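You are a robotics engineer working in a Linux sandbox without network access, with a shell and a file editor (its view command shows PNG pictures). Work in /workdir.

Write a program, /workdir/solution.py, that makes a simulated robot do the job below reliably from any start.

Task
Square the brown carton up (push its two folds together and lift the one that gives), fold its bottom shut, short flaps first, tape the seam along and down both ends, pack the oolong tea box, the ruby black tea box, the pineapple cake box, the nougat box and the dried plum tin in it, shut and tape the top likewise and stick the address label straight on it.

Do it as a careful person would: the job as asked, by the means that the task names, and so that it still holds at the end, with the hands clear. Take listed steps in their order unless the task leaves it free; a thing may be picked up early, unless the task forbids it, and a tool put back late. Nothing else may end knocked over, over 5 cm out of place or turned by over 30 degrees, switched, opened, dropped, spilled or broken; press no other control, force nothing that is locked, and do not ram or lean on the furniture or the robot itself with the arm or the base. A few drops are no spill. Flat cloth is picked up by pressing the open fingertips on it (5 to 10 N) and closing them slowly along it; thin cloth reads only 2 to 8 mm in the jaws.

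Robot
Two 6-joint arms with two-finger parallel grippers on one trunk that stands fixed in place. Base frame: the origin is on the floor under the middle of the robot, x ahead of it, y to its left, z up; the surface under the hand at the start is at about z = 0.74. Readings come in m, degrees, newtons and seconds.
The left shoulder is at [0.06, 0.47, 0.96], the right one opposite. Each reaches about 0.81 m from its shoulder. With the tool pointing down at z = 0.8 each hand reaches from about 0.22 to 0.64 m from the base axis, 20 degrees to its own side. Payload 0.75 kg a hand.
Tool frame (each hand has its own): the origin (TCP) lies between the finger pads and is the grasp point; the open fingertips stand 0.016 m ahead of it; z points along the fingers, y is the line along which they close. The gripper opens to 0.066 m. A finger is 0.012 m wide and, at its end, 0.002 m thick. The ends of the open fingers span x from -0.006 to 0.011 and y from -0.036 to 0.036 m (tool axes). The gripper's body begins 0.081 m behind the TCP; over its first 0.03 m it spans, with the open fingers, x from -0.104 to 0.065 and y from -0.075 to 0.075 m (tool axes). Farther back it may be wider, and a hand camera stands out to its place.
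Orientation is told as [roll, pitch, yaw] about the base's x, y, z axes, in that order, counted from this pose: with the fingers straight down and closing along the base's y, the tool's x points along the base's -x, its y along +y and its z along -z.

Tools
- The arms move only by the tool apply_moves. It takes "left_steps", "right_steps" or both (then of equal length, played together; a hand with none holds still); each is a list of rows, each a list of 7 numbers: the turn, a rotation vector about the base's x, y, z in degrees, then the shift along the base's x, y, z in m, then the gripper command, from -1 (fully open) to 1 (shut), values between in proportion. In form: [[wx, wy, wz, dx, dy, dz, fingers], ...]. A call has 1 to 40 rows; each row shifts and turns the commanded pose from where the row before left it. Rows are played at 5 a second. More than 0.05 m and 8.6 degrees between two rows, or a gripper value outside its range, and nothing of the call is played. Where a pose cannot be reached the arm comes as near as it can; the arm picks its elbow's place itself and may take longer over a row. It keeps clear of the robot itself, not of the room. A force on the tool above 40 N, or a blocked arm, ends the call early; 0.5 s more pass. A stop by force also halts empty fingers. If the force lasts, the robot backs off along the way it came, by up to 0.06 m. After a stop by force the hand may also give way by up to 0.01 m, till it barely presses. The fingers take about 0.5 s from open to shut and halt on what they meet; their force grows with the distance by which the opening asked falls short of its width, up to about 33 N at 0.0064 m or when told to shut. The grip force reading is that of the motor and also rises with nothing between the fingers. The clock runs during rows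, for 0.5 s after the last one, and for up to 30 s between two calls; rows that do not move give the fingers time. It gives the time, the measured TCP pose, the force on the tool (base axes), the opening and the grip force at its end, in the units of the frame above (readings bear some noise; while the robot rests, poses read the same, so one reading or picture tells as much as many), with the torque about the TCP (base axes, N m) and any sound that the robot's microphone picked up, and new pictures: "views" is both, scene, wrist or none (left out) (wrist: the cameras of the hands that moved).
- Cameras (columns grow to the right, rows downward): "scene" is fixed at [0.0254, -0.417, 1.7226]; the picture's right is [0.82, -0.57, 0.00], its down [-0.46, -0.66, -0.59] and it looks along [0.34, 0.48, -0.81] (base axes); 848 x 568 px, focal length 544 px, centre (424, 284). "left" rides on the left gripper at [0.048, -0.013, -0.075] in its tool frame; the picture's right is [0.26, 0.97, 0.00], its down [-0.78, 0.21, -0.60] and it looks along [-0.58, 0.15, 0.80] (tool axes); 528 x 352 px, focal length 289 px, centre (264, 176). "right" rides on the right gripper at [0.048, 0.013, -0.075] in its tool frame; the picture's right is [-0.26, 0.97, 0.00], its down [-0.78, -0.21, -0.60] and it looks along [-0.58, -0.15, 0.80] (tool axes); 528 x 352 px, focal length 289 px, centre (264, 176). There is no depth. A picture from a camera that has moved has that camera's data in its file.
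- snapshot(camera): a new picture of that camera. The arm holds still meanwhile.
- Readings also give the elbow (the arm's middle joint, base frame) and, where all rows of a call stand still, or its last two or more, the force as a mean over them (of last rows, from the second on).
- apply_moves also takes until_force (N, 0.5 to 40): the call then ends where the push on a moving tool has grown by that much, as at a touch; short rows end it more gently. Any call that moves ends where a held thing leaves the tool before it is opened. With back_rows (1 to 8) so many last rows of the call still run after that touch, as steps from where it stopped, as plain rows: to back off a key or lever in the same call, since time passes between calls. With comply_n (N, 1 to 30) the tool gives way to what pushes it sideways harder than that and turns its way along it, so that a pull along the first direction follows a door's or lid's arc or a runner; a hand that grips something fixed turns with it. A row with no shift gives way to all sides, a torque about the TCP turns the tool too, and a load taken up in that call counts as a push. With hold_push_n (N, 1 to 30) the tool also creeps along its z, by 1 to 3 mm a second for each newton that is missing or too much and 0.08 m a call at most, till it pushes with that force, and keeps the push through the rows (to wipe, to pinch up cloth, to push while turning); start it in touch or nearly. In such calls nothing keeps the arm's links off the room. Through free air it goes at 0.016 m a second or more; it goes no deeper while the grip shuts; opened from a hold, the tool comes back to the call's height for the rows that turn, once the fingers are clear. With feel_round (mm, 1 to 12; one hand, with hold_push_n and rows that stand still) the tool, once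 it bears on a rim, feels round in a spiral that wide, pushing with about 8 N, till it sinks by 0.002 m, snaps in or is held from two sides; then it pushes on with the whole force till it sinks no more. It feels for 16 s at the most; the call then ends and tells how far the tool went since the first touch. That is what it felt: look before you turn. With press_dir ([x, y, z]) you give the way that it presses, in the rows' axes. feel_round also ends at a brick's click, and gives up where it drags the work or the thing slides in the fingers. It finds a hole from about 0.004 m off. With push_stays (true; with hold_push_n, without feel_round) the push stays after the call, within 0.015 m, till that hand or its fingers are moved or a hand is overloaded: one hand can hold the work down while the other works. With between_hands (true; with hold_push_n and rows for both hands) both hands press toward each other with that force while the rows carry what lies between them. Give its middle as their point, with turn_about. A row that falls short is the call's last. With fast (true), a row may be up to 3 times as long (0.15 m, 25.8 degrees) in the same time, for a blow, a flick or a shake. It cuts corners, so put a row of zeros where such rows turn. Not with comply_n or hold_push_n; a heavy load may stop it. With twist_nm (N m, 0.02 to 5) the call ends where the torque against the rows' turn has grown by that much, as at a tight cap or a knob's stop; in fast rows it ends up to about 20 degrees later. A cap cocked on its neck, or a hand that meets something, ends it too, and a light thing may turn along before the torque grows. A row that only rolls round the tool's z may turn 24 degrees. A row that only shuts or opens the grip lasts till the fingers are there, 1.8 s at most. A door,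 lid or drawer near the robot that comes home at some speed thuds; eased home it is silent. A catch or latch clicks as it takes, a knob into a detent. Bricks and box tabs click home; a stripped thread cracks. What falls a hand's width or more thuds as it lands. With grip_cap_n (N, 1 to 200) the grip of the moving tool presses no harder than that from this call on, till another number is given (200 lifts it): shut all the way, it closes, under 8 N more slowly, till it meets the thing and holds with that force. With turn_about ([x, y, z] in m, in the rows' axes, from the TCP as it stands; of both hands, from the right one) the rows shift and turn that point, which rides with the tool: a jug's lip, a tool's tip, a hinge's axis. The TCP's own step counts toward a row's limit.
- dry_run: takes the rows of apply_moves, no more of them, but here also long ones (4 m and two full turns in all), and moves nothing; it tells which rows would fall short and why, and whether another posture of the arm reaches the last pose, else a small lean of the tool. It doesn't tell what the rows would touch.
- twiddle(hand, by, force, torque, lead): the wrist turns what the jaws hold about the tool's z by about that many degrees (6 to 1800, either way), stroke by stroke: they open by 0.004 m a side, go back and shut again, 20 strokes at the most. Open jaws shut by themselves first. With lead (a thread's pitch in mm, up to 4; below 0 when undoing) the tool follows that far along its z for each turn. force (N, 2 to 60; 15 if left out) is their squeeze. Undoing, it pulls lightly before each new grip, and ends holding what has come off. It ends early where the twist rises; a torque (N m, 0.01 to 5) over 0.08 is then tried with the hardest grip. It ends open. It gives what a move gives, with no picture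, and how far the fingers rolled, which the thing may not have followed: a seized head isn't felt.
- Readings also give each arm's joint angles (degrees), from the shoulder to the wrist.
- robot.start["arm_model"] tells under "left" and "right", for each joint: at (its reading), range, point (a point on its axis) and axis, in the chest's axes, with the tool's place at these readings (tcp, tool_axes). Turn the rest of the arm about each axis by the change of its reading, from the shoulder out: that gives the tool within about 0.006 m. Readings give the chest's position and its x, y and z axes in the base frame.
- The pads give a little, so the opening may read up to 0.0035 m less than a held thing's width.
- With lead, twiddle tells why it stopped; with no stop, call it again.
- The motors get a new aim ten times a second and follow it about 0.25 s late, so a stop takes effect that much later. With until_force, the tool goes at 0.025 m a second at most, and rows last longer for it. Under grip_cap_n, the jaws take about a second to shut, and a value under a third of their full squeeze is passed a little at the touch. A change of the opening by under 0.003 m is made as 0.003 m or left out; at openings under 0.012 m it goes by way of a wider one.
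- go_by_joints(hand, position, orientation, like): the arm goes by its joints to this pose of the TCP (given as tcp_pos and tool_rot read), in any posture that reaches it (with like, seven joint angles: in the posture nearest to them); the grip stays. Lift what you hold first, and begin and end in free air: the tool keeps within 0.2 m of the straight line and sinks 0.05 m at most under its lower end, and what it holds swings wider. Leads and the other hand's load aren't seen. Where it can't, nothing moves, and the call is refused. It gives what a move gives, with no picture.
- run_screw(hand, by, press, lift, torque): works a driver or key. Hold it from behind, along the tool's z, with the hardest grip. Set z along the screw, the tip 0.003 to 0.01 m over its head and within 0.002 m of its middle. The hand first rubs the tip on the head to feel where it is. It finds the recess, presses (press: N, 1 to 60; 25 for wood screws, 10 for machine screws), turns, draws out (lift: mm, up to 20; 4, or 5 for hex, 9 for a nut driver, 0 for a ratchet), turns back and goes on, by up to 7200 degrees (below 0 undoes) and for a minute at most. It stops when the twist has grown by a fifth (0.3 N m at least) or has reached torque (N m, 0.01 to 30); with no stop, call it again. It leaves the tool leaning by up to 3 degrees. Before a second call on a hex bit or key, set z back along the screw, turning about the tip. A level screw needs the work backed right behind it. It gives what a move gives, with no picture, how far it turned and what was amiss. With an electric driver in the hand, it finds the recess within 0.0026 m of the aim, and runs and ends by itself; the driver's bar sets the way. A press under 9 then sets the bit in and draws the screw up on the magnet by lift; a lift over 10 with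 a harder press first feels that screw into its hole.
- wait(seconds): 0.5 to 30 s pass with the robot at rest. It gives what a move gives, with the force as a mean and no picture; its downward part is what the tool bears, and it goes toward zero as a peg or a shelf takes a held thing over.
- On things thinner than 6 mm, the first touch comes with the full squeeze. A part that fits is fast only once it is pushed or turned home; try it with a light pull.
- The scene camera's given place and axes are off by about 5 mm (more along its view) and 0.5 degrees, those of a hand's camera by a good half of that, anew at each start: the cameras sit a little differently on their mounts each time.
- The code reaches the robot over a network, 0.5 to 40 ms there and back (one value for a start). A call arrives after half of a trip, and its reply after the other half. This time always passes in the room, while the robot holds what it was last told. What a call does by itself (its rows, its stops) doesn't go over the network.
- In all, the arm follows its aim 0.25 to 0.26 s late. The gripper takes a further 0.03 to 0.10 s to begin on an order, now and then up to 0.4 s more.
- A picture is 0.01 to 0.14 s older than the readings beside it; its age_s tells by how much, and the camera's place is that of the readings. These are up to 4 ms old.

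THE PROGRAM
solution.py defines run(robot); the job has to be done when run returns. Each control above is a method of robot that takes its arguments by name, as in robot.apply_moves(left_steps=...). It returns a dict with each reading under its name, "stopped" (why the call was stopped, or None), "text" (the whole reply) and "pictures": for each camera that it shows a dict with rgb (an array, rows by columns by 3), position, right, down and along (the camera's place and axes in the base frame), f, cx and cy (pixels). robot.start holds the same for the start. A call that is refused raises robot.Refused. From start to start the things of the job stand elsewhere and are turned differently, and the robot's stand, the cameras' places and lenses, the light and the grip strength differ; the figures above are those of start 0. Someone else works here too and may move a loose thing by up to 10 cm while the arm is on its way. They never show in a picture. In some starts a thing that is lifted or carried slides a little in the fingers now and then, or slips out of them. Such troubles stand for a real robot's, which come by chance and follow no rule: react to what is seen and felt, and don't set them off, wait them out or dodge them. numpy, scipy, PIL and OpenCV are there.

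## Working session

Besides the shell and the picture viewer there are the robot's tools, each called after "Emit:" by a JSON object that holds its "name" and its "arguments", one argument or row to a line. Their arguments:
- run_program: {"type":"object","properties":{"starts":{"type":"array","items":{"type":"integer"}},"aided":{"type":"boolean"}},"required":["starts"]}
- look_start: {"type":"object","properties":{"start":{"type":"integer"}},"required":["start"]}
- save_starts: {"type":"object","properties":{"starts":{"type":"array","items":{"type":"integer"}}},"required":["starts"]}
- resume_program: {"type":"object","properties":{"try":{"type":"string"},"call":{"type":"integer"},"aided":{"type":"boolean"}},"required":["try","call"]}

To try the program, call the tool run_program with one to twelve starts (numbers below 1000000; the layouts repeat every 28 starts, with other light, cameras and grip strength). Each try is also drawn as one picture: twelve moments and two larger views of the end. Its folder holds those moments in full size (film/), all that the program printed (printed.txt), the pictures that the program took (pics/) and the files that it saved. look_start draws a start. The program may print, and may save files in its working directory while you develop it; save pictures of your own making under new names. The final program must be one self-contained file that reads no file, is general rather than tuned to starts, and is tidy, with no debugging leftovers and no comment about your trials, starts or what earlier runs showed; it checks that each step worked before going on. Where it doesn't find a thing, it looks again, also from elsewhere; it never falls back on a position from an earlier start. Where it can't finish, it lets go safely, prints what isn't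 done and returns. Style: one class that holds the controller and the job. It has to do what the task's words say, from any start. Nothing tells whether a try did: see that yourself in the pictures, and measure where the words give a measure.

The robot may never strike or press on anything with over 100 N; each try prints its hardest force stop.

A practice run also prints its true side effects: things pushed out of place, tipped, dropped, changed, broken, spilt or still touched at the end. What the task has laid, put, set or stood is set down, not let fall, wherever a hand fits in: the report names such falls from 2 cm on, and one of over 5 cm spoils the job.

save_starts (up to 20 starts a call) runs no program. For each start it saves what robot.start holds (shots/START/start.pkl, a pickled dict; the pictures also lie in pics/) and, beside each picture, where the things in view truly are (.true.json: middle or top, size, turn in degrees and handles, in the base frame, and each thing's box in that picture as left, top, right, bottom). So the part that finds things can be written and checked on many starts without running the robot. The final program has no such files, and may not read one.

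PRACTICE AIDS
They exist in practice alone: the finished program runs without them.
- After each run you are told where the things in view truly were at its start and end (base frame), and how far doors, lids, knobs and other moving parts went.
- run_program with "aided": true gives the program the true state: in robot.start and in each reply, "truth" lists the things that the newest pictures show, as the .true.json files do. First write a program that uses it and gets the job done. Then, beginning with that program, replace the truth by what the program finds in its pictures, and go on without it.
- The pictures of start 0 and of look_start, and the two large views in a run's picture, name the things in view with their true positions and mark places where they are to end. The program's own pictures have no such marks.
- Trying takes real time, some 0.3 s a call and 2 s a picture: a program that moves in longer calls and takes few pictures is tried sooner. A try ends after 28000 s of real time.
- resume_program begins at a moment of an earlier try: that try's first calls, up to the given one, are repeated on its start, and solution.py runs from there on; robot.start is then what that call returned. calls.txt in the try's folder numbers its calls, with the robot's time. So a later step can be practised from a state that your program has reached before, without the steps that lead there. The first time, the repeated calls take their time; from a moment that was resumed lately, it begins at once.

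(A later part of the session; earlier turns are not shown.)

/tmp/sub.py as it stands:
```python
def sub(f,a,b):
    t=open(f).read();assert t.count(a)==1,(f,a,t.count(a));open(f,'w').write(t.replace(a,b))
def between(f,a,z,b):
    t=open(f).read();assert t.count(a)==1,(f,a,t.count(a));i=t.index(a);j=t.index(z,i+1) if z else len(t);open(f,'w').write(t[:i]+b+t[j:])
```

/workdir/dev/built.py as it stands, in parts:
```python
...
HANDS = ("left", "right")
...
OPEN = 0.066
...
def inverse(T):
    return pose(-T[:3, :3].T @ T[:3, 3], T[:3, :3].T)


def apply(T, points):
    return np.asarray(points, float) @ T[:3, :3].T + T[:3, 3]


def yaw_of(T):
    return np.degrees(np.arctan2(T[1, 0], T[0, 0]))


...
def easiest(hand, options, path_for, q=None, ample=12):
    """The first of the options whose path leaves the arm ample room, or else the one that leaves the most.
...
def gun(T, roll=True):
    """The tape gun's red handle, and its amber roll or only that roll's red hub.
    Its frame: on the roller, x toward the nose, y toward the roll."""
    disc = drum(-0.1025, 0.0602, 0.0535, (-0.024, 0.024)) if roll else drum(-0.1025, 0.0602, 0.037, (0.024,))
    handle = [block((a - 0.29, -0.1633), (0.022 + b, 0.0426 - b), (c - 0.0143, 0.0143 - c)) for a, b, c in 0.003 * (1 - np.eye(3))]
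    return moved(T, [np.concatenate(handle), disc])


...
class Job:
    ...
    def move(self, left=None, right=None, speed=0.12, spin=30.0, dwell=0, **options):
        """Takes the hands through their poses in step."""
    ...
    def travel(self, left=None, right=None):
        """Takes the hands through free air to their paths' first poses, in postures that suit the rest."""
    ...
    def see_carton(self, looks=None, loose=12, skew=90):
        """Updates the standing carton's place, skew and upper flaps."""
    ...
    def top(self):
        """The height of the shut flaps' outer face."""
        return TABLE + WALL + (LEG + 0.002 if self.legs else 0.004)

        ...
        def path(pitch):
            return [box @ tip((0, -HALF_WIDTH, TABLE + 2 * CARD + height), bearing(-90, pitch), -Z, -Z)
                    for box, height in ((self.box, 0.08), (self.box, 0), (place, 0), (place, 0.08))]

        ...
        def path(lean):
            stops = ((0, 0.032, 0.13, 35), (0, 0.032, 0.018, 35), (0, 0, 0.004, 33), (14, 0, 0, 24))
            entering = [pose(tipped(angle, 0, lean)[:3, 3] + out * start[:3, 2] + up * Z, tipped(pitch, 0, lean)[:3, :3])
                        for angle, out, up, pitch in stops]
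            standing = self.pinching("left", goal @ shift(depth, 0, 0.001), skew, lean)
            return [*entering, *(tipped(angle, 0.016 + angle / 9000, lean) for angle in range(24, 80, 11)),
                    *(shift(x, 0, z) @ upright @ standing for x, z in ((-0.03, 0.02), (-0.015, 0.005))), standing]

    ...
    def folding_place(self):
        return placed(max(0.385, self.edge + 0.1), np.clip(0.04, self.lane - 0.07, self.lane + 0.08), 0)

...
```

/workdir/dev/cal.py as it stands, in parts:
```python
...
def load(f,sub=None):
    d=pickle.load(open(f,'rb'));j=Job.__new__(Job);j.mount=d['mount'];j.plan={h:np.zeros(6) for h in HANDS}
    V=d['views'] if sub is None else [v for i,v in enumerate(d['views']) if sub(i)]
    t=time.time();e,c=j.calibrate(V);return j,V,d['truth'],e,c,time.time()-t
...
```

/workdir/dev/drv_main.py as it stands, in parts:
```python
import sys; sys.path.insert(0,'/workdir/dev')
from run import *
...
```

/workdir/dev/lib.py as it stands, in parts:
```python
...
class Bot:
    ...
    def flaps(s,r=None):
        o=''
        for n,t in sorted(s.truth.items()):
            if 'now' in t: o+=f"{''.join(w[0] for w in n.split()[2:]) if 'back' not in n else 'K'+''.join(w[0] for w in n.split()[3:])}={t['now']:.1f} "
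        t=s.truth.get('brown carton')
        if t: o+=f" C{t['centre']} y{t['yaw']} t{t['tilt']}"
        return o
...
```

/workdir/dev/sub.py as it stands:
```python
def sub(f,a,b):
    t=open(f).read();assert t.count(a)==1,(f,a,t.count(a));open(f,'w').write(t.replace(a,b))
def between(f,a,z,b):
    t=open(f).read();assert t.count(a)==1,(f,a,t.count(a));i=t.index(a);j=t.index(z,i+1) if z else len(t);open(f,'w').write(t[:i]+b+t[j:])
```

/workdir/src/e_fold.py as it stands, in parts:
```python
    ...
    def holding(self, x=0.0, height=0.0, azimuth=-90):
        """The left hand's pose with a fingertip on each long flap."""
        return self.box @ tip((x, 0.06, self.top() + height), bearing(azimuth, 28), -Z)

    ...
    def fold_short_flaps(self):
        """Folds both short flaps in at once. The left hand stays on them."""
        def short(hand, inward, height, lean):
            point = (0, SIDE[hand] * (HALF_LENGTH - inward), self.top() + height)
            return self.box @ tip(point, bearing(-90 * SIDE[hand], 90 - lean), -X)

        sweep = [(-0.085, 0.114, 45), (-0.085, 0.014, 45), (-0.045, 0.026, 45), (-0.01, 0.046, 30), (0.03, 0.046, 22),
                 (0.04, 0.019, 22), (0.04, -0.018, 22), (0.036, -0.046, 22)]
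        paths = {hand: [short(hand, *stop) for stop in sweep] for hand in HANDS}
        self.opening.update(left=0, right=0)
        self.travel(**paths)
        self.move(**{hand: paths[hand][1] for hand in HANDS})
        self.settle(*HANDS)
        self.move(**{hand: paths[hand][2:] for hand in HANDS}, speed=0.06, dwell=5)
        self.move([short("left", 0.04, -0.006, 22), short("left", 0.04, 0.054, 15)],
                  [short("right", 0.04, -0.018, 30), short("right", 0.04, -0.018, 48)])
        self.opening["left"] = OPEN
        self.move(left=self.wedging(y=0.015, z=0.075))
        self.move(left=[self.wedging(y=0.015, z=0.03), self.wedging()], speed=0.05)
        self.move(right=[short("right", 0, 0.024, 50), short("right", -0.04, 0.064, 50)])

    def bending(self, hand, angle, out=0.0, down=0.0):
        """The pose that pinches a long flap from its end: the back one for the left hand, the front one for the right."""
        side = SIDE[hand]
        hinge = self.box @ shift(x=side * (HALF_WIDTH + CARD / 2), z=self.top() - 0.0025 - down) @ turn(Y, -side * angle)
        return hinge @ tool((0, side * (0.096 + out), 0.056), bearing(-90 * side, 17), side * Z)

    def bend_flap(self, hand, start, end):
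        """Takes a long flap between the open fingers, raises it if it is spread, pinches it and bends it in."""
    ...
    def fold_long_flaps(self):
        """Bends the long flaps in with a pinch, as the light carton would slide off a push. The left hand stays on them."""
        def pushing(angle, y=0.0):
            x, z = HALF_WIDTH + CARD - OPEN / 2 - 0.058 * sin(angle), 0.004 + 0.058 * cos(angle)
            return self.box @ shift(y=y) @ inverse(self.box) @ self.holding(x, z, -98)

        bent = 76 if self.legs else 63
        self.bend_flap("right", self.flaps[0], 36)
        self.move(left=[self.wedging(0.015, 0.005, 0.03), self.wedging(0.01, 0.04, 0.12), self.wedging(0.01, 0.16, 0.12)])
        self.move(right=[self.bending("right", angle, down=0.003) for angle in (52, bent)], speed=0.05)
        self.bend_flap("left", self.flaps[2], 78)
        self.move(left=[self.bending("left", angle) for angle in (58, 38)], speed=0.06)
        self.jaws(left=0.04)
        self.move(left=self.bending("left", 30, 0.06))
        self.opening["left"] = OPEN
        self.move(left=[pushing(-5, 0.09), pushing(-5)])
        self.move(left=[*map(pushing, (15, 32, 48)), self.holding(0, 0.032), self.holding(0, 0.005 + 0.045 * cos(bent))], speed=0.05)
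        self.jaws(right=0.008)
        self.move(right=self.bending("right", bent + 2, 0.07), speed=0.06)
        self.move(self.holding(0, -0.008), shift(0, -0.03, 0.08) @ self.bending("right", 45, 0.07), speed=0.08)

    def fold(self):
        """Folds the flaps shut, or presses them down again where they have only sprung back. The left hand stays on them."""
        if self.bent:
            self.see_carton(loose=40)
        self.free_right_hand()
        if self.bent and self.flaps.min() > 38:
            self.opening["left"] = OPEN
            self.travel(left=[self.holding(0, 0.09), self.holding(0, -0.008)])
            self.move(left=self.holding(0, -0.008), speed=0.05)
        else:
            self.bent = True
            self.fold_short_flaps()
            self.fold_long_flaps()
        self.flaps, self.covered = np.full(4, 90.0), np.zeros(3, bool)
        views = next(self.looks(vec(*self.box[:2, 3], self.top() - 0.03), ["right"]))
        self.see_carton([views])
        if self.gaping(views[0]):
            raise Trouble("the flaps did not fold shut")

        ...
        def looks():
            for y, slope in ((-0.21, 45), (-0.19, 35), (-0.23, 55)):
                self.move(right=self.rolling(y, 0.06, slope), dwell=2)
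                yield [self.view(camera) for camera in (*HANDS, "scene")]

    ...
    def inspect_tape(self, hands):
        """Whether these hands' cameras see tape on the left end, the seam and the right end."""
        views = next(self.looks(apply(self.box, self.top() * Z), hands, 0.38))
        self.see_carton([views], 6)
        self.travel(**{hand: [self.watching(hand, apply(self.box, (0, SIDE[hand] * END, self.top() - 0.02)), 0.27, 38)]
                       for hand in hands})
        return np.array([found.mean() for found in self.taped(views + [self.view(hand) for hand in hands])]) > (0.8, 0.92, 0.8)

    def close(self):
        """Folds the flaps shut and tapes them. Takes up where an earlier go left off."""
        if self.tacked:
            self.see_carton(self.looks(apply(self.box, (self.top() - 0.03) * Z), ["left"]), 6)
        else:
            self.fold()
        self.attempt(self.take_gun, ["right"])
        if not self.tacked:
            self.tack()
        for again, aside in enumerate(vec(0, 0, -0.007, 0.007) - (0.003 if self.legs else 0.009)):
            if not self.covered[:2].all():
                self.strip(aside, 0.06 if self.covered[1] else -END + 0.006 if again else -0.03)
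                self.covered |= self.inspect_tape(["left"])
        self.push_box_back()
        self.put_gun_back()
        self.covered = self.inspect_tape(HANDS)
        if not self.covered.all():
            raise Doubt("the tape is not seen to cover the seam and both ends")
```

```bash
cd /workdir && cat > /tmp/p.py <<'E'
import sys; sys.path.insert(0,'/workdir/dev')
from sub import sub
f='src/e_fold.py'
sub(f,'''    def fold(self):
''','''    def hold_flaps(self, azimuth=-90):
        self.opening["left"] = OPEN
        self.travel(left=[self.holding(0, height, azimuth) for height in (0.09, -0.008)])
        self.move(left=self.holding(0, -0.008, azimuth), speed=0.05)

    def fetch_box(self):
        """Drags the shut carton back by its top if it has got askew, aside or in the way of taking the gun."""
        place = self.folding_place()
        for _ in range(2):
            (x, y), yaw = self.box[:2, 3] - place[:2, 3], yaw_of(self.box)
            if abs(yaw) < 10 and abs(x) < 0.045 and (y if self.load["right"] else abs(y)) < 0.06:
                return
            azimuth = -90 - self.tacked * yaw / 2
            if self.tacked:
                self.hold_flaps(azimuth)
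            pressed, self.box = self.holding(0, -0.012, azimuth), place
            self.move(left=[pressed, self.holding(0, -0.012, azimuth)], speed=0.05, spin=12)
            self.move(left=self.holding(0, 0.06 if self.tacked else -0.008, azimuth), speed=0.05)
            self.see_carton(self.looks(apply(place, (self.top() - 0.03) * Z), ["left" if self.tacked else "right"]), 6)

    def fold(self):
''')
sub(f,'''            self.opening["left"] = OPEN
            self.travel(left=[self.holding(0, 0.09), self.holding(0, -0.008)])
            self.move(left=self.holding(0, -0.008), speed=0.05)
        else:''','''            self.hold_flaps()
        else:''')
sub(f,'''        self.bend_flap("left", self.flaps[2], 78)
''','''        try:
            self.bend_flap("left", self.flaps[2], 78)
        except Trouble:
            self.move(right=[self.bending("right", angle) for angle in (52, 30)], speed=0.05)
            raise
''')
sub(f,'''            self.fold()
        self.attempt''','''            self.fold()
        self.fetch_box()
        self.attempt''')
sub(f,'''                self.covered |= self.inspect_tape(["left"])
''','''                self.covered |= self.inspect_tape(["left"])
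                self.fetch_box()
''')
sub(f,'''        self.covered = self.inspect_tape(HANDS)
''','''        self.covered = self.inspect_tape(HANDS)
        self.fetch_box()
''')
E
python3 /tmp/p.py && ./build.sh && cat dev/simall.sh dev/drv_main.py | head -60; ls dev
```

```text
#!/bin/bash
cd /workdir; ./build.sh; L=($@); n=$((${#L[@]}/2))
python3 dev/sim.py ${L[@]:0:$n} > /tmp/a.txt & python3 dev/sim.py ${L[@]:$n} > /tmp/b.txt; wait
cat /tmp/a.txt /tmp/b.txt | sed -E 's/open_out:[0-9]+lgoods\([3-7],rail\) //g; s/dict_values//; s/[a-z_]+:[0-9]+[lr](gun|goods|feeder)\([4-8],cam\) //g' | cut -c1-700
import sys; sys.path.insert(0,'/workdir/dev')
from run import *
def run(robot):
    drive(robot,dict(closed=2,closed2=2,labelled=2))
__pycache__
built.py
cal.py
calls.py
colors.py
corner.py
depth.py
dev.py
draw.py
drv_main.py
errfit.py
fake.py
gains0.pkl
grip_view.py
gt2.py
gt3.py
gt4.py
gtest.py
hist.py
inhand.py
inhand2.py
layouts.json
lib.py
rect.py
rolls.py
run.py
seg.py
sfm.py
sfm_036.pkl
sim.py
simall.sh
steps.py
sub.py
t_turn.py
tour.py
truth.py
vf.py
```

```bash
cd /workdir && cat dev/sim.py | head -120; cat dev/run.py | head -80
```

```text
"""kinematic stand-in over all layouts: python3 dev/sim.py [layout indices]"""
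import sys,os
os.environ['FAKE']='1';sys.path.insert(0,'/workdir/dev');sys.path.insert(0,'/workdir')
os.makedirs('/tmp/fk',exist_ok=True);os.chdir('/tmp/fk')
from run import *
import run as R
for n in('FRICTION','FRICTION_PER_NM','SAG_PER_NM'): setattr(built,n,np.zeros(6))
START=pickle.load(open('/workdir/shots/0/start.pkl','rb'));MOUNT=pickle.load(open('/workdir/runs/059_start0/survey.pkl','rb'))['mount']
import json
def layout(n):
    d={}
    for f in glob.glob(f'/workdir/shots/{n}/pics/*.true.json'):
        j=json.load(open(f))
        for t in (j if isinstance(j,list) else j.get('things',j.get('truth',[]))):
            if 'yaw' in t and 'centre' in t: d[t['name']]=vec(*t['centre'][:2],t['yaw'])
    for k,x in json.load(open('/workdir/dev/layouts.json')).get(str(n),{}).items(): d.setdefault(k,vec(*x))
    d.setdefault('brown carton',vec(.47,.205,-90));c=d['brown carton'];return (round(c[0]/.05-.4)*.05+.02,c[1],n%2,d)
LAY=[layout(n) for n in range(28)]
def caps(h,T,q,op):
    a=lambda *p:apply(T,p);_,_,pts=links(h,q);s=-SIDE[h]
    return [('rail',a(0,-.058,-.088),a(0,.058,-.088),.022),('stalk',a(0,0,-.09),a(-.095,0,-.09),.011),('cam',a(.05,.013*s,-.09),a(.06,.013*s,-.11),.03),
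            ('body',a(0,0,-.11),a(0,0,-.2),.036),('fore',pts[3],pts[2],.036),*[('finger',a(0,k*(op/2+.003),.01),a(0,k*(op/2+.012),-.07),.008) for k in(-1,1)]]
TT=np.linspace(0,1,14)[:,None]
def cloud(cs): return np.concatenate([a+TT*(b-a) for _,a,b,_ in cs]),np.repeat([c[3] for c in cs],len(TT)),np.repeat([c[0] for c in cs],len(TT))
class Sim:
    class Refused(Exception): pass
    def __init__(s,cx,cy,v,d):
        s.d=d;s.stick=''
        s.cx,s.cy,s.v=cx,cy,v;s.start={k:x for k,x in START.items() if k!='pictures'};s.notes=[];s.worst={};s.t=0;s.job=None;s.calls=0
    def bind(s,job):
        s.job=job;s.q={h:job.plan[h].copy() for h in HANDS};s.T={h:job.sent[h].copy() for h in HANDS}
    def out(s):
        r=dict(s.start,text='heard: rip, rip',stopped=None,time_s=s.t);s.calls+=1
        st=[];f=sys._getframe()
        while f: st.append(f.f_code.co_name);f=f.f_back
        held=.019 if any('gun' in n for n in st) or s.job.load['right']=='tape gun' else .051 if any('pack' in n for n in st) else .0005 if any('label' in n for n in st) else .003
        for h in HANDS:
            r[h+'_tcp_pos']=s.T[h][:3,3];r[h+'_tool_rot']=Rotation.from_matrix(s.T[h][:3,:3]@DOWN[:3,:3].T).as_euler('xyz',degrees=True)
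            r[h+'_joint angles']=np.insert(s.q[h]*Job.joint_signs(h),2,0);r[h+'_force']=[0,0,9*(s.T[h][2,3]<.758)];r[h+'_gripper_width']=max(s.job.opening[h],held)
        return r
    def check(s,h,room):
        f=sys._getframe(2)
        while f.f_code.co_name in('call','play','move','travel','settle','jaws','swing','glide','looks','locate','through','approach','descend','touch_down','roll','hover') : f=f.f_back
        if f.f_code.co_name not in('survey',): room=min(room,abs(s.q[h][4])-2)
        w=s.T[h][:3,3]-HAND*s.T[h][:3,2]
        k=f'{f.f_code.co_name}:{f.f_lineno}{h[0]}'
        if 'stick' in k and h=='right' and s.job.load[h]: s.stick=I(s.q[h])
        if room<4 and room<s.worst.get(k,(99,))[0]: s.worst[k]=(round(room),I(s.q[h]))
        (p,r,n),(p2,r2,n2)=[cloud(caps(g,s.T[g],s.q[g],s.job.opening[g])) for g in(h,HANDS[h=='left'])]
        D=np.linalg.norm(p[:,None]-p2,axis=2)-r[:,None]-r2;i,j=np.unravel_index(D.argmin(),D.shape)
        if D[i,j]<.014 and D[i,j]*1000<s.worst.get(k+'X',(99,))[0]: s.worst[k+'X']=(round(D[i,j]*1000),str(n[i]),str(n2[j]))
        stack=[x.name for x in traceback.extract_stack()]
        for name,B,half in s.obstacles():
            if name=='feeder' and h=='right' and s.job.load['right']=='tape gun':
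                pl=getattr(s,'pl',0);Gp=apply(s.T[h]@s.job.in_hand(play=-PLAY),np.c_[np.linspace(0,-.13,14),np.zeros(14),np.zeros(14)])
                Dg=np.linalg.norm(np.maximum(np.abs(apply(inverse(B),Gp))-half-(.02,0,0),0),axis=1).min()-.012
                if Dg<.02 and Dg*1000<s.worst.get(k+'GF',(99,))[0] and 'gun' not in k: s.worst[k+'GF']=(round(Dg*1000),I(Gp[0]*1000))
            if name=='gun' and s.job.load['right']=='tape gun': continue
            if name=='gun' and any(x in stack for x in('take_gun','put_gun_back','tack','strip','push_box','tape_right_end','hover')): continue
            if name=='goods' and ('pack' in stack or getattr(s,'packed',0)): s.packed=1;continue
            D=np.linalg.norm(np.maximum(np.abs(apply(inverse(B),p))-half,0),axis=1)-r;i=D.argmin()
            if name=='feeder' and 'take_label' in stack and n[i]=='finger': continue
            if D[i]<.008 and D[i]*1000<s.worst.get(k+name,(99,))[0]: s.worst[k+name]=(round(D[i]*1000),str(n[i]))
        d=over_ledge(s.T[h])
        if d<6 and d<s.worst.get(k+'P',(99,))[0]: s.worst[k+'P']=(round(d),I(s.T[h][:3,3]*1000))
    def obstacles(s):
        if not hasattr(s,'obs'):
            d=s.d;s.obs=[]
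            if 'red tape gun' in d:
                G=placed(*d['red tape gun'],.769);s.obs+=[('gun',G@shift(.039,.01),(.05,.05,.029)),('gun',G@shift(-.085,-.018),(.065,.011,.014)),('gun',G@shift(.11,-.035),(.04,.028,.029))]
            if 'address label' in d: s.obs+=[('feeder',placed(*d['address label'],.777)@shift(0,.027),(.06,.059,.038))]
            s.obs+=[('goods',placed(*d[n],.766),(GOODS[n][1][1]/2,GOODS[n][1][0]/2,.019)) for n in GOODS if n in d]
            s.obs+=[('table',shift(s.cx+.3,0,.72),(.51,1,.02))]*0
        return s.obs
    def apply_moves(s,**k):
        for h in HANDS:
            for w in k.get(h+'_steps') or []:
                s.T[h]=advanced(s.T[h],np.array(w[:6]));qs,room=follow(h,s.q[h],[s.T[h]]);s.q[h]=qs[0];s.check(h,room)
        s.t+=.5+.2*len(k.get('left_steps') or k['right_steps']);return s.out()
    def go_by_joints(s,hand,position,orientation,like):
        s.T[hand]=pose(position,Rotation.from_euler('xyz',orientation,degrees=True).as_matrix()@DOWN[:3,:3]);s.q[hand]=np.delete(like,2)*Job.joint_signs(hand);s.t+=4
        s.check(hand,follow(hand,s.q[hand],[s.T[hand]])[1]);return s.out()
    def wait(s,seconds): s.t+=seconds;return s.out()
    def snapshot(s,**k): return s.out()
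    def answer(s,job,name,guess):
        cx,cy,v=s.cx,s.cy,s.v;by=sys._getframe(2).f_code.co_name
        if name=='carton' and by=='get_ready': return cx,cy,0
        if 'in the hand' in name: return guess
        if by=='see_lying_carton' and guess[3]>35: return (*guess[:3],float(os.environ.get('SK',37)))
        if sys._getframe(3).f_code.co_name=='label_is_on_feeder': raise Trouble('no')
        if 'edge' in name: return [cx-.21]
        if name=='tape gun' and 'red tape gun' in s.d: g=s.d['red tape gun'];return (*apply(placed(*g),(-.083,-.018,0))[:2],g[2],0)
        if name=='label' and sys._getframe(3).f_code.co_name in('take_label','approach','<lambda>') and 'address label' in s.d: return (*(s.d['address label']+(0,0,90)),.815)
        if name in GOODS and name in s.d: return s.d[name]+(0,0,90)
        if name=='carton' and sys._getframe(3).f_code.co_name=='overbend' and 'OB' in os.environ:
            s.ob=getattr(s,'ob',0)+1;return (*guess[:3],(76,100,90)[s.ob-1],*guess[4:])
        if name=='tape gun': return (cx+(-.015,.03)[v]-.083,cy-(.35,.40)[v]-(.02,.032)[v],(2,10)[v],0)
        if name=='label' and sys._getframe(3).f_code.co_name=='take_label': return (cx+(-.035,.04)[v]-.026,cy-.54,(15,-13)[v],.815)
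        if name in built.__dict__.get('GOODS',{}):
            B=placed(cx+(-.03,.01)[v],cy+(.23,.28)[v],(15,-19)[v]);o=dict(zip(built.GOODS,((.1,.047),(.1,-.047),(-.015,.047),(-.015,-.047),(-.112,0))))[name]
            return (*apply(B,(*o,0))[:2],yaw_of(B))
        return guess
if __name__=='__main__':
    import solution
    Rig.calibrate=lambda s,v:s.mount.update(MOUNT);Rig.save=lambda s,n:None;Rig.see=lambda *a,**k:None
    init=Rig.__init__
    def new(s,robot,state=None): init(s,robot,state);robot.bind(s)
    Rig.__init__=new
    for i in map(int,sys.argv[1:]) if sys.argv[1:] else range(len(LAY)):
        r=Sim(*LAY[i]);msgs=[];R.log=lambda *a:msgs.append(' '.join(map(str,a)));solution.run(r)
        print(i,I(vec(*LAY[i][:2])*1000),getattr(r.job,'lean',0).values(),getattr(r.job,'slant',0),'%.0fs'%r.t,r.calls,'calls',r.stick,' '.join(f'{k}{v}'.replace("'","").replace(' ','') for k,v in r.worst.items()),[m for m in msgs if 'FAIL' in m or m.startswith('#')],len(r.notes),'swings',r.notes if 'SW' in os.environ else '')
"""dev harness around the final-style Job"""
import sys,os,pickle,time,glob,traceback
sys.path.insert(0,'/workdir/dev')
import built
from dev import *
built.print=lambda *a:log('#',*a)
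_fit=built.fit;_match=built.match
class Rig(Dev):
    def __init__(s,robot,state=None):
        super().__init__(robot,state);s.quiet=False;built.fit=s.fit;built.match=s.match;s.nf=0
    def fit(s,views,colours,shape,guess,spread,*a,**k):
        t=time.time();p,q,sd=_fit(views,colours,shape,guess,spread,*a,**k);s.nf+=1
        U=np.where(np.array(spread)<.3,1000,1)*np.ones(len(p));U[4:]=np.where(np.array(spread)[4:]<.09,1000,1)
        log(f'   fit{s.nf} {colours[0]} n{len(views)} {I(p*U)} q{q:.2f} sd{I(sd*U)}')
        pickle.dump(dict(views=views if len(views)<15 else views[-9:],colours=colours,parts=shape(p),start=shape(np.array(guess,float)),p=p,guess=guess,spread=spread,truth=s.truth,by=sys._getframe(2).f_code.co_name),open(f'fit{s.nf:03d}.pkl','wb'))
        if s.truth: s.tell()
        return p,q,sd
    def locate(s,name,looks,colours,shape,guess,spread,*a,**k):
        if FAKE:
            next(iter(looks));return np.array(s.robot.answer(s,name,guess),float)
        return super().locate(name,looks,colours,shape,guess,spread,*a,**k)
    def see_goods(s,name,looks,guess,spread,*a,**k):
        if FAKE:
            next(iter(looks))
            if spread[0]<.2: return guess.copy(),GOODS[name][1]
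            p=s.robot.answer(s,name,guess);return placed(*p[:2],p[2]*('tin' not in name),BOARD),GOODS[name][1]
        s.frame=guess;T,size=super().see_goods(name,looks,guess,spread,*a,**k)
        log('     ->',I(apply(T,(0,0,size[2]/2))*1000),round(yaw_of(T)),'guess',I(apply(guess,(0,0,size[2]/2))*1000));return T,size
    def match(s,views,colour,size,spread):
        p,c,q=_match(views,colour,size,spread);s.nf+=1
        log(f'   fit{s.nf} {colour} n{len(views)} {I(vec(*size)*1000)} {I(p*(1000,1000,1,1000))} c{c:.2f} q{q:.2f}');l,w,h=size
        pickle.dump(dict(views=views,colours=[colour],parts=moved(placed(*p),[drum(0,0,l/2,(0,h)) if l==w else block((-l/2,l/2),(-w/2,w/2),(0,h))]),p=p,truth=s.truth,frame=s.frame),open(f'fit{s.nf:03d}.pkl','wb'))
        if s.truth: s.tell()
        return p,c,q
    def view(s,camera):
        if FAKE: return dict(camera=camera)
        return super().view(camera)
    def see_gun_in_hand(s):
        super().see_gun_in_hand()
        if not FAKE and s.truth: s.gin=s.in_hand();log('   in hand',I(s.gin[:3,3]*1000));s.armed=1;s.B=s.box;s.see()
    def taped(s,views):
        if FAKE:
            s.nt=getattr(s,'nt',0)+1
            return np.array(((1,0,0),(1,1,0),(1,1,1))[min(s.nt-1,2) if 'TP' in os.environ else 2])[:,None]
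        r=super().taped(views);log('   taped',*[''.join('.#'[int(x)] for x in a) for a in r]);s.nt=getattr(s,'nt',0)+1
        pickle.dump(dict(views=views,box=s.box,legs=s.legs),open(f'taped{s.nt}.pkl','wb'));return r
    def gaping(s,view):
        if FAKE: return False
        r=super().gaping(view);log('   gaping',r);return r
    def put_gun_back(s):
        s.armed=0;super().put_gun_back()
    def tell(s):
        c=s.call;s.call=lambda *a,**k:None
        try: s.see()
        finally: del s.call
    def move(s,*a,**k):
        fr=sys._getframe(1)
        try: super().move(*a,**k)
        finally:
            if s.verbose and not FAKE and fr.f_code.co_name!='travel':
                s.st(f'{fr.f_code.co_name}',[h for h in HANDS if k.get(h) is not None])
                if s.verbose>1: s.B=getattr(s,'box',None);s.see(pic=s.verbose>2)
    def swing(s,h,q):
        if FAKE: s.robot.notes.append(f'swing {h[0]} {sys._getframe(2).f_code.co_name}')
        elif s.verbose: log('  swing',h,I(q))
        super().swing(h,q)
NAMES='ready opened stood square closed turned spread oolong ruby pineapple nougat dried closed2 labelled'.split()
def _fold(s):
    if s.__dict__.pop('skipfold',0): return
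    Job.fold(s);s.skipfold=1;s.save('folded' if s.legs else 'folded2');del s.skipfold
Rig.fold=_fold
def _withdraw(s,hands=HANDS):
    e=sys.exc_info()[1]
    if e: log('#   line',[x.lineno for x in traceback.extract_tb(e.__traceback__) if 'built' in x.filename])
    if not FAKE: s.see(pic=True)
    Job.withdraw(s,hands)
Rig.withdraw=_withdraw
def drive(robot,verbose=1,until=None,hook=None):
    """resumes after the last saved step"""
    b=None;done=-1
```

```bash
cd /workdir && python3 - <<'E'
import sys; sys.path.insert(0,'dev')
from sub import sub
sub('dev/sim.py','''        if name=='carton' and by=='get_ready': return cx,cy,0
''','''        if name=='carton' and by=='get_ready': return cx,cy,0
        if name=='carton' and 'AS' in os.environ and sys._getframe(3).f_code.co_name in('fold','inspect_tape'):
            dx,dy,da=eval(os.environ['AS']);return (guess[0]+dx,guess[1]+dy,guess[2]+da,*guess[3:])
''')
E
cp dev/drv_main.py solution.py; (AS='-.04,-.07,20' timeout 200 dev/simall.sh 13 4 ; AS='-.05,-.05,-35' timeout 200 dev/simall.sh 9 16) | cut -c1-900; cp dev/built.py solution.py
```

```text
13 (420,155) ([33, 40]) -32 1005s 448 calls (44,34,115,-53,-53,-55) stand_up:1080lP(6,(297,69,849)) quarter_turn:1518rgun(-7,cam) quarter_turn:1519rgun(-7,cam) [] 8 swings 
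4 (470,5) ([44, 40]) -24 996s 448 calls (45,29,123,-41,-52,-64) [] 8 swings 
9 (520,155) ([52, 40]) 0 404s 169 calls  see_lying_carton:911r(3,(39,36,34,6,102,-49)) ['# trying again: the left hand cannot reach', '#   line [1801, 1485, 1218, 1206, 776, 665]', '# trying again: the left hand cannot reach', '#   line [1801, 1477, 1218, 1206, 776, 665]', '# trying again: the left hand cannot reach', '#   line [1801, 1477, 1218, 1206, 776, 665]', "FAILED closed Trouble('the left hand cannot reach') line [1801, 1477, 1218, 1206, 776, 665]"] 10 swings 
16 (420,205) ([33, 40]) 0 1013s 452 calls (64,31,117,-163,41,81) see_lying_carton:911r(4,(49,36,35,6,101,-49)) stand_up:1080lP(6,(297,119,849)) quarter_turn:1518rgun(-7,cam) quarter_turn:1519rgun(-7,cam) quarter_turn:1515rgun(6,stalk) [] 7 swings 
```

```bash
cd /workdir && python3 - <<'E'
import sys; sys.path.insert(0,'dev')
from sub import sub
sub('src/e_fold.py','''            azimuth = -90 - self.tacked * yaw / 2
            if self.tacked:
                self.hold_flaps(azimuth)
''','''            azimuth = -90
            if self.tacked:
                azimuth = easiest("left", (-90, -75, -105, -60, -45), lambda a: [self.holding(0, height, a) for height in (0.09, 0)])
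                self.hold_flaps(azimuth)
''')
E
grep -n -A14 "^def easiest" src/a_head.py; cp dev/drv_main.py solution.py; (AS='-.05,-.05,-35' timeout 200 dev/simall.sh 9 16;AS='-.07,-.09,25' timeout 200 dev/simall.sh 9 3; timeout 200 dev/simall.sh 13 0) | cut -c1-900; cp dev/built.py solution.py
```

```text
243:def easiest(hand, options, path_for, q=None, ample=12):
244-    """The first of the options whose path leaves the arm ample room, or else the one that leaves the most.
245-    The arm starts from the angles q, or else in the posture that suits the path."""
246-    def room(path):
247-        return best_posture(hand, path)[1] if q is None else room_along(hand, q, path)
248-
249-    return max(options, key=lambda option: min(room(path_for(option)), ample))
250-
251-
252-def gravity_torques(hand, q):
253-    tcp, axes, points = links(hand, q)
254-    masses = [(1, (points[1] + points[2]) / 2, 0.8), (2, (points[2] + points[3]) / 2, 0.8),
255-              (4, apply(tcp, (0, 0, -0.16)), 0.4), (5, apply(tcp, (-0.012, 0, -0.105)), 0.6)]
256-    return sum((np.cross(at - points, -9.8 * kg * Z) * axes).sum(1) * (np.arange(6) <= last)
257-               for last, at, kg in masses)
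9 (520,155) ([52, 40]) 0 1011s 449 calls (59,31,119,10,-41,-95) see_lying_carton:911r(3,(39,36,34,6,102,-49)) [] 10 swings 
16 (420,205) ([33, 40]) 0 1012s 452 calls (64,31,117,-163,41,81) see_lying_carton:911r(4,(49,36,35,6,101,-49)) stand_up:1080lP(6,(297,119,849)) quarter_turn:1519rgun(-7,cam) quarter_turn:1520rgun(-7,cam) quarter_turn:1516rgun(6,stalk) [] 7 swings 
9 (520,155) ([52, 40]) 0 1102s 489 calls (59,31,119,10,-41,-95) see_lying_carton:911r(3,(39,36,34,6,102,-49)) fetch_box:1221l(-2,(-62,27,124,-175,33,177)) ['# trying again: the left hand cannot reach', '#   line [1802, 1486, 1221, 665]', '# trying again: the left hand cannot reach', '#   line [1802, 1486, 1221, 665]'] 16 swings 
3 (470,102) ([28, 40]) 0 666s 280 calls  open_out:1013rgun(4,finger) open_out:1018rgun(6,finger) fetch_box:1221l(-1,(-63,14,124,-175,21,176)) ['# trying again: the left hand cannot reach', '#   line [1802, 1486, 1221, 665]', '# trying again: the left hand cannot reach', '#   line [1802, 1490, 1221, 665]', '# trying again: the left hand cannot reach', '#   line [1802, 1490, 1221, 665]', "FAILED closed Trouble('the left hand cannot reach') line [1802, 1490, 1221, 665]"] 8 swings 
13 (420,155) ([33, 40]) -32 929s 416 calls (47,32,118,-49,-53,-58) stand_up:1080lP(6,(297,69,849)) quarter_turn:1519rgun(-7,cam) quarter_turn:1520rgun(-7,cam) [] 8 swings 
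0 (470,155) ([28, 40]) 0 921s 416 calls (66,28,124,-162,45,81) [] 7 swings 
```

```bash
cd /workdir && python3 - <<'E'
import re
f='src/e_fold.py';s=open(f).read()
a=s.index('    def hold_flaps(');b=s.index('    def fold(self):')
s=s[:a]+'''    def fetch_box(self):
        """Drags the shut carton back by its top if it has got askew, aside or in the way of taking the gun.
        The left hand stays on flaps that no tape holds yet."""
        def way(azimuth):
            above, on, after = (self.holding(0, height, azimuth) for height in (0.09, -0.012, 0.06 if self.tacked else -0.008))
            return [above, on, *(place @ inverse(self.box) @ T for T in (on, after))]

        place = self.folding_place()
        for _ in range(2):
            x, y = self.box[:2, 3] - place[:2, 3]
            if abs(yaw_of(self.box)) < 10 and abs(x) < 0.045 and (y if self.load["right"] else abs(y)) < 0.06:
                return
            path = way(easiest("left", (-90, -75, -105, -60, -45), way) if self.tacked else -90)
            if self.tacked:
                self.opening["left"] = OPEN
                self.travel(left=path)
            self.move(left=path[1:], speed=0.05, spin=12)
            self.box = place
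            self.see_carton(self.looks(apply(place, (self.top() - 0.03) * Z), ["left" if self.tacked else "right"]), 6)

'''+s[b:]
s=s.replace('''            self.hold_flaps()
''','''            self.opening["left"] = OPEN
            self.travel(left=[self.holding(0, 0.09), self.holding(0, -0.008)])
            self.move(left=self.holding(0, -0.008), speed=0.05)
''')
open(f,'w').write(s)
E
cp dev/drv_main.py solution.py; (AS='-.05,-.05,-35' timeout 200 dev/simall.sh 9 16;AS='-.07,-.09,25' timeout 200 dev/simall.sh 9 3; AS='.05,.1,-15' timeout 200 dev/simall.sh 12 4; timeout 200 dev/simall.sh 1 0) | cut -c1-600; cp dev/built.py solution.py; cp solution.py keep/v111.py; diff keep/v110.py solution.py | wc -l; python3 -m pyflakes solution.py 2>/dev/null
```

```text
9 (520,155) ([52, 40]) 0 1007s 440 calls (59,31,119,10,-41,-95) see_lying_carton:911r(3,(39,36,34,6,102,-49)) [] 10 swings 
16 (420,205) ([33, 40]) 0 1008s 443 calls (64,31,117,-163,41,81) see_lying_carton:911r(4,(49,36,35,6,101,-49)) stand_up:1080lP(6,(297,119,849)) quarter_turn:1520rgun(-7,cam) quarter_turn:1521rgun(-7,cam) quarter_turn:1517rgun(6,stalk) [] 7 swings 
9 (520,155) ([52, 40]) 0 1013s 441 calls (59,31,119,10,-41,-95) see_lying_carton:911r(3,(39,36,34,6,102,-49)) fetch_box:1220l(-2,(-62,27,124,-175,33,177)) [] 16 swings 
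3 (470,102) ([28, 40]) 0 789s 346 calls  open_out:1013rgun(4,finger) open_out:1018rgun(6,finger) fetch_box:1220l(-1,(-63,14,124,-175,21,176)) quarter_turn:1521rgun(-6,cam) quarter_turn:1520rgun(-1,cam) ['# trying again: the left hand cannot reach', '#   line [1803, 1479, 1220, 665]', '# trying again: the left hand cannot reach', '#   line [1803, 1479, 1220, 665]', '# trying again: the left hand cannot reach', '#   line [1803, 1478, 1231, 776, 665]', "FAILED closed2 Trouble('the left hand cannot reach') line [1803, 1478, 1231, 776, 665]"] 16 swings 
12 (520,155) ([52, 40]) 0 996s 439 calls (59,31,119,10,-41,-95) see_lying_carton:911r(3,(39,36,34,6,102,-49)) quarter_turn:1520rgun(0,cam) quarter_turn:1521rgun(1,cam) [] 10 swings 
4 (470,5) ([44, 40]) -24 990s 438 calls (45,29,123,-41,-52,-64) [] 8 swings 
1 (420,102) ([33, 40]) 0 924s 416 calls (66,28,124,-162,45,81) stand_up:1080lP(6,(297,16,849)) quarter_turn:1521rgun(-7,cam) quarter_turn:1520rgun(-3,cam) [] 7 swings 
0 (470,155) ([28, 40]) 0 921s 416 calls (66,28,124,-162,45,81) [] 7 swings 
35
```

```bash
cd /workdir && python3 - <<'E'
import re
f='src/e_fold.py';s=open(f).read()
a=s.index('    def fetch_box(');b=s.index('    def fold(self):')
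s=s[:a]+'''    def dragging(self, azimuth=-90):
        """The left hand's way onto the shut flaps, and with them to the folding place. It stays on flaps that no tape holds."""
        above, on, after = (self.holding(0, height, azimuth) for height in (0.09, -0.012, 0.06 if self.tacked else -0.008))
        return [above, on, *(self.folding_place() @ inverse(self.box) @ T for T in (on, after))]

    def fetch_box(self):
        """Drags the shut carton back by its top if it has got askew, aside or in the way of taking the gun."""
        place = self.folding_place()
        for _ in range(2):
            x, y = self.box[:2, 3] - place[:2, 3]
            if abs(yaw_of(self.box)) < 10 and abs(x) < 0.045 and (y if self.load["right"] else abs(y)) < 0.06:
                return
            path = self.dragging(easiest("left", (-90, -75, -105, -60, -45), self.dragging) if self.tacked else -90)
            if self.tacked:
                self.opening["left"] = OPEN
                self.travel(left=path)
            self.move(left=path[1:], speed=0.05, spin=12)
            self.box = place
            self.see_carton(self.looks(apply(place, (self.top() - 0.03) * Z), ["left" if self.tacked else "right"]), 6)

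'''+s[b:]
s=s.replace('''            self.travel(left=[self.holding(0, 0.09), self.holding(0, -0.008)])
''','''            self.travel(left=self.dragging())
''')
open(f,'w').write(s)
E
cp dev/drv_main.py solution.py; (AS='-.04,-.07,20' timeout 200 dev/simall.sh 9 3; timeout 200 dev/simall.sh 5 21) | cut -c1-600; cp dev/built.py solution.py; cp solution.py keep/v111.py
```

```text
9 (520,155) ([52, 40]) 0 999s 441 calls (59,31,119,10,-41,-95) see_lying_carton:911r(3,(39,36,34,6,102,-49)) [] 10 swings 
3 (470,102) ([28, 40]) -16 998s 439 calls (52,30,121,-22,-45,-74) open_out:1013rgun(4,finger) open_out:1018rgun(6,finger) quarter_turn:1521rgun(-6,cam) quarter_turn:1520rgun(-1,cam) [] 10 swings 
5 (470,105) ([28, 40]) -32 925s 416 calls (47,32,118,-49,-53,-58) quarter_turn:1521rgun(1,cam) [] 8 swings 
21 (520,155) ([52, 40]) 0 930s 417 calls (61,30,120,12,-43,-96) see_lying_carton:911r(3,(39,36,34,6,102,-49)) quarter_turn:1520rgun(0,cam) quarter_turn:1521rgun(0,cam) [] 10 swings 
```

Emit:
{"name": "run_program", "arguments": {
  "starts": [224,227,229,232,235,236,238,239,241,243,244,245]
}}

```text
start 224: the program ran to its end; ended at 1034 s after 587 calls; force stops 0; side effects: none; picture: runs/111_start224/film.png
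truly, at the start (base frame, m): brown carton middle [0.47, 0.155, 0.742], turned -90.0 degrees; oolong tea box middle [0.555, 0.452, 0.766], turned -92.0 degrees; brown carton inside top [0.425, 0.155, 0.818], turned -90.0 degrees; ruby black tea box middle [0.551, 0.358, 0.766], turned -92.0 degrees; pineapple cake box middle [0.442, 0.456, 0.764], turned -92.0 degrees; nougat box middle [0.438, 0.362, 0.764], turned -92.0 degrees; dried plum tin middle [0.343, 0.413, 0.766], turned -92.0 degrees; address label middle [0.419, -0.387, 0.815], turned -91.0 degrees; brown carton back bottom flap middle [0.381, 0.005, 0.751], turned to 0.0 degrees (shut 90.0, open 0.0); brown carton back wall middle [0.47, 0.005, 0.751], turned to 178.0 degrees (shut 90.0, open 0.0); brown carton front bottom flap middle [0.381, 0.155, 0.742], turned to 0.0 degrees (shut 90.0, open 0.0); brown carton left bottom flap middle [0.385, 0.19, 0.748], turned to 0.0 degrees (shut 90.0, open 0.0); brown carton left wall middle [0.47, 0.19, 0.748], turned to 2.0 degrees (shut 90.0, open 0.0); brown carton back top flap middle [0.559, 0.005, 0.751], turned to 0.0 degrees (shut 90.0, open 0.0); white parts board middle [0.455, 0.409, 0.743], turned -92.0 degrees; red tape gun middle [0.492, -0.218, 0.769], turned 3.0 degrees
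truly, at the end (base frame, m): brown carton middle [0.439, 0.043, 0.792], turned -88.0 degrees; address label middle [0.339, 0.035, 0.845], turned 4.0 degrees; brown carton right top flap middle [0.366, -0.032, 0.839], turned to 90.0 degrees (shut 90.0, open 0.0); brown carton left top flap middle [0.358, 0.115, 0.839], turned to 90.0 degrees (shut 90.0, open 0.0); brown carton back top flap middle [0.323, 0.042, 0.843], turned to 90.3 degrees (shut 90.0, open 0.0); brown carton right wall middle [0.366, -0.07, 0.792], turned to 91.5 degrees (shut 90.0, open 0.0); brown carton front top flap middle [0.401, 0.041, 0.843], turned to 89.9 degrees (shut 90.0, open 0.0); brown carton left wall middle [0.357, 0.154, 0.792], turned to 91.5 degrees (shut 90.0, open 0.0); brown carton back wall middle [0.285, 0.041, 0.792], turned to 88.5 degrees (shut 90.0, open 0.0); red tape gun middle [0.48, -0.213, 0.769], turned 9.0 degrees; label feeder middle [0.445, -0.388, 0.777], turned -91.0 degrees
truly, parts that move: brown carton back bottom flap turns from 90 (shut) to 0 (open) degrees: 0 at the start, -7.4 to 90.3 on the way, 90 at the end; brown carton back wall turns from 90 (shut) to 0 (open) degrees: 178 at the start, 45 to 178 on the way, 88.5 at the end; brown carton front bottom flap turns from 90 (shut) to 0 (open) degrees: 0 at the start, -0.6 to 90.3 on the way, 90 at the end; brown carton left bottom flap turns from 90 (shut) to 0 (open) degrees: 0 at the start, -5 to 133.8 on the way, 89.7 at the end; brown carton left wall turns from 90 (shut) to 0 (open) degrees: 2 at the start, 2 to 135 on the way, 91.5 at the end; brown carton back top flap turns from 90 (shut) to 0 (open) degrees: 0 at the start, -101.5 to 90.3 on the way, 90.3 at the end; brown carton right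 bottom flap turns from 90 (shut) to 0 (open) degrees: -0 at the start, -5.6 to 129.8 on the way, 89.7 at the end; brown carton right wall turns from 90 (shut) to 0 (open) degrees: 2 at the start, 2 to 135 on the way, 91.5 at the end
The job is done.

start 227: the program ran to its end; ended at 1027 s after 593 calls; force stops 0; side effects: none; picture: runs/111_start227/film.png
truly, at the start (base frame, m): brown carton middle [0.473, 0.102, 0.742], turned -89.0 degrees; oolong tea box middle [0.566, 0.381, 0.766], turned -96.0 degrees; brown carton inside top [0.428, 0.101, 0.818], turned -89.0 degrees; ruby black tea box middle [0.555, 0.288, 0.766], turned -96.0 degrees; pineapple cake box middle [0.454, 0.394, 0.764], turned -96.0 degrees; nougat box middle [0.443, 0.301, 0.764], turned -96.0 degrees; dried plum tin middle [0.352, 0.358, 0.766], turned -96.0 degrees; address label middle [0.415, -0.431, 0.815], turned -102.0 degrees; brown carton back bottom flap middle [0.386, -0.05, 0.751], turned to 0.0 degrees (shut 90.0, open 0.0); brown carton front bottom flap middle [0.384, 0.1, 0.742], turned to 0.0 degrees (shut 90.0, open 0.0); brown carton left bottom flap middle [0.387, 0.135, 0.748], turned to 0.0 degrees (shut 90.0, open 0.0); brown carton back wall middle [0.475, -0.048, 0.751], turned to 178.0 degrees (shut 90.0, open 0.0); brown carton left wall middle [0.472, 0.137, 0.748], turned to 2.0 degrees (shut 90.0, open 0.0); white parts board middle [0.463, 0.346, 0.743], turned -96.0 degrees; brown carton back top flap middle [0.564, -0.047, 0.751], turned to 0.0 degrees (shut 90.0, open 0.0); brown carton front top flap middle [0.562, 0.103, 0.742], turned to 0.0 degrees (shut 90.0, open 0.0)
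truly, at the end (base frame, m): brown carton middle [0.439, 0.033, 0.792], turned -89.0 degrees; address label middle [0.335, 0.028, 0.845], turned 3.0 degrees; brown carton right top flap middle [0.365, -0.04, 0.839], turned to 90.0 degrees (shut 90.0, open 0.0); brown carton left top flap middle [0.359, 0.108, 0.839], turned to 90.0 degrees (shut 90.0, open 0.0); brown carton back top flap middle [0.323, 0.035, 0.843], turned to 90.3 degrees (shut 90.0, open 0.0); brown carton right wall middle [0.364, -0.078, 0.792], turned to 91.8 degrees (shut 90.0, open 0.0); brown carton front top flap middle [0.4, 0.032, 0.843], turned to 89.9 degrees (shut 90.0, open 0.0); brown carton left wall middle [0.359, 0.146, 0.792], turned to 91.8 degrees (shut 90.0, open 0.0); brown carton back wall middle [0.285, 0.034, 0.792], turned to 88.2 degrees (shut 90.0, open 0.0); red tape gun middle [0.442, -0.253, 0.769], turned 9.0 degrees
truly, parts that move: brown carton back bottom flap turns from 90 (shut) to 0 (open) degrees: 0 at the start, -6.7 to 90.3 on the way, 90 at the end; brown carton front bottom flap turns from 90 (shut) to 0 (open) degrees: 0 at the start, -1.3 to 90.3 on the way, 90 at the end; brown carton left bottom flap turns from 90 (shut) to 0 (open) degrees: 0 at the start, 0 to 134.2 on the way, 89.7 at the end; brown carton back wall turns from 90 (shut) to 0 (open) degrees: 178 at the start, 45 to 178 on the way, 88.2 at the end; brown carton left wall turns from 90 (shut) to 0 (open) degrees: 2 at the start, 2 to 135 on the way, 91.8 at the end; brown carton back top flap turns from 90 (shut) to 0 (open) degrees: 0 at the start, -101.7 to 90.3 on the way, 90.3 at the end; brown carton front top flap turns from 90 (shut) to 0 (open) degrees: 0 at the start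, -94.6 to 90.3 on the way, 89.9 at the end; brown carton right bottom flap turns from 90 (shut) to 0 (open) degrees: -0 at the start, -5.4 to 130.8 on the way, 89.7 at the end
The job is done.

start 229: the program ran to its end; ended at 1089 s after 605 calls; force stops 0; side effects: none; picture: runs/111_start229/film.png
truly, at the start (base frame, m): brown carton middle [0.47, 0.105, 0.742], turned -90.0 degrees; oolong tea box middle [0.563, 0.392, 0.766], turned -86.0 degrees; brown carton inside top [0.425, 0.105, 0.818], turned -90.0 degrees; ruby black tea box middle [0.569, 0.298, 0.766], turned -86.0 degrees; pineapple cake box middle [0.45, 0.384, 0.764], turned -86.0 degrees; nougat box middle [0.457, 0.291, 0.764], turned -86.0 degrees; dried plum tin middle [0.357, 0.331, 0.766], turned -86.0 degrees; address label middle [0.463, -0.428, 0.815], turned -103.0 degrees; brown carton back bottom flap middle [0.381, -0.045, 0.751], turned to 0.0 degrees (shut 90.0, open 0.0); brown carton right bottom flap middle [0.385, -0.08, 0.744], turned to -0.0 degrees (shut 90.0, open 0.0); brown carton back wall middle [0.47, -0.045, 0.751], turned to 178.0 degrees (shut 90.0, open 0.0); brown carton right wall middle [0.47, -0.08, 0.744], turned to 2.0 degrees (shut 90.0, open 0.0); brown carton front bottom flap middle [0.381, 0.105, 0.742], turned to 0.0 degrees (shut 90.0, open 0.0); brown carton left bottom flap middle [0.385, 0.14, 0.748], turned to 0.0 degrees (shut 90.0, open 0.0); white parts board middle [0.468, 0.338, 0.743], turned -86.0 degrees; brown carton back top flap middle [0.559, -0.045, 0.751], turned to 0.0 degrees (shut 90.0, open 0.0)
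truly, at the end (base frame, m): brown carton middle [0.437, 0.037, 0.792], turned -88.0 degrees; address label middle [0.338, 0.032, 0.845], turned 3.0 degrees; brown carton right top flap middle [0.364, -0.037, 0.839], turned to 90.0 degrees (shut 90.0, open 0.0); brown carton left top flap middle [0.356, 0.111, 0.839], turned to 90.0 degrees (shut 90.0, open 0.0); brown carton back top flap middle [0.321, 0.038, 0.843], turned to 90.3 degrees (shut 90.0, open 0.0); brown carton right wall middle [0.363, -0.075, 0.792], turned to 91.9 degrees (shut 90.0, open 0.0); brown carton left wall middle [0.356, 0.149, 0.792], turned to 91.9 degrees (shut 90.0, open 0.0); brown carton front top flap middle [0.399, 0.036, 0.843], turned to 90.0 degrees (shut 90.0, open 0.0); brown carton back wall middle [0.283, 0.037, 0.792], turned to 88.1 degrees (shut 90.0, open 0.0); red tape gun middle [0.466, -0.256, 0.769], turned 8.0 degrees
truly, parts that move: brown carton back bottom flap turns from 90 (shut) to 0 (open) degrees: 0 at the start, -6.9 to 90.3 on the way, 90 at the end; brown carton right bottom flap turns from 90 (shut) to 0 (open) degrees: -0 at the start, -6.7 to 133.9 on the way, 89.7 at the end; brown carton back wall turns from 90 (shut) to 0 (open) degrees: 178 at the start, 45 to 178 on the way, 88.1 at the end; brown carton right wall turns from 90 (shut) to 0 (open) degrees: 2 at the start, 2 to 135 on the way, 91.9 at the end; brown carton front bottom flap turns from 90 (shut) to 0 (open) degrees: 0 at the start, -0.9 to 90.3 on the way, 90 at the end; brown carton left bottom flap turns from 90 (shut) to 0 (open) degrees: 0 at the start, -6.6 to 133.3 on the way, 89.7 at the end; brown carton back top flap turns from 90 (shut) to 0 (open) degrees: 0 at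 the start, -102.6 to 90.3 on the way, 90.3 at the end; brown carton left wall turns from 90 (shut) to 0 (open) degrees: 2 at the start, 2 to 135 on the way, 91.9 at the end
The job is done.

start 232: the program ran to its end; ended at 1062 s after 613 calls; force stops 0; side effects: none; picture: runs/111_start232/film.png
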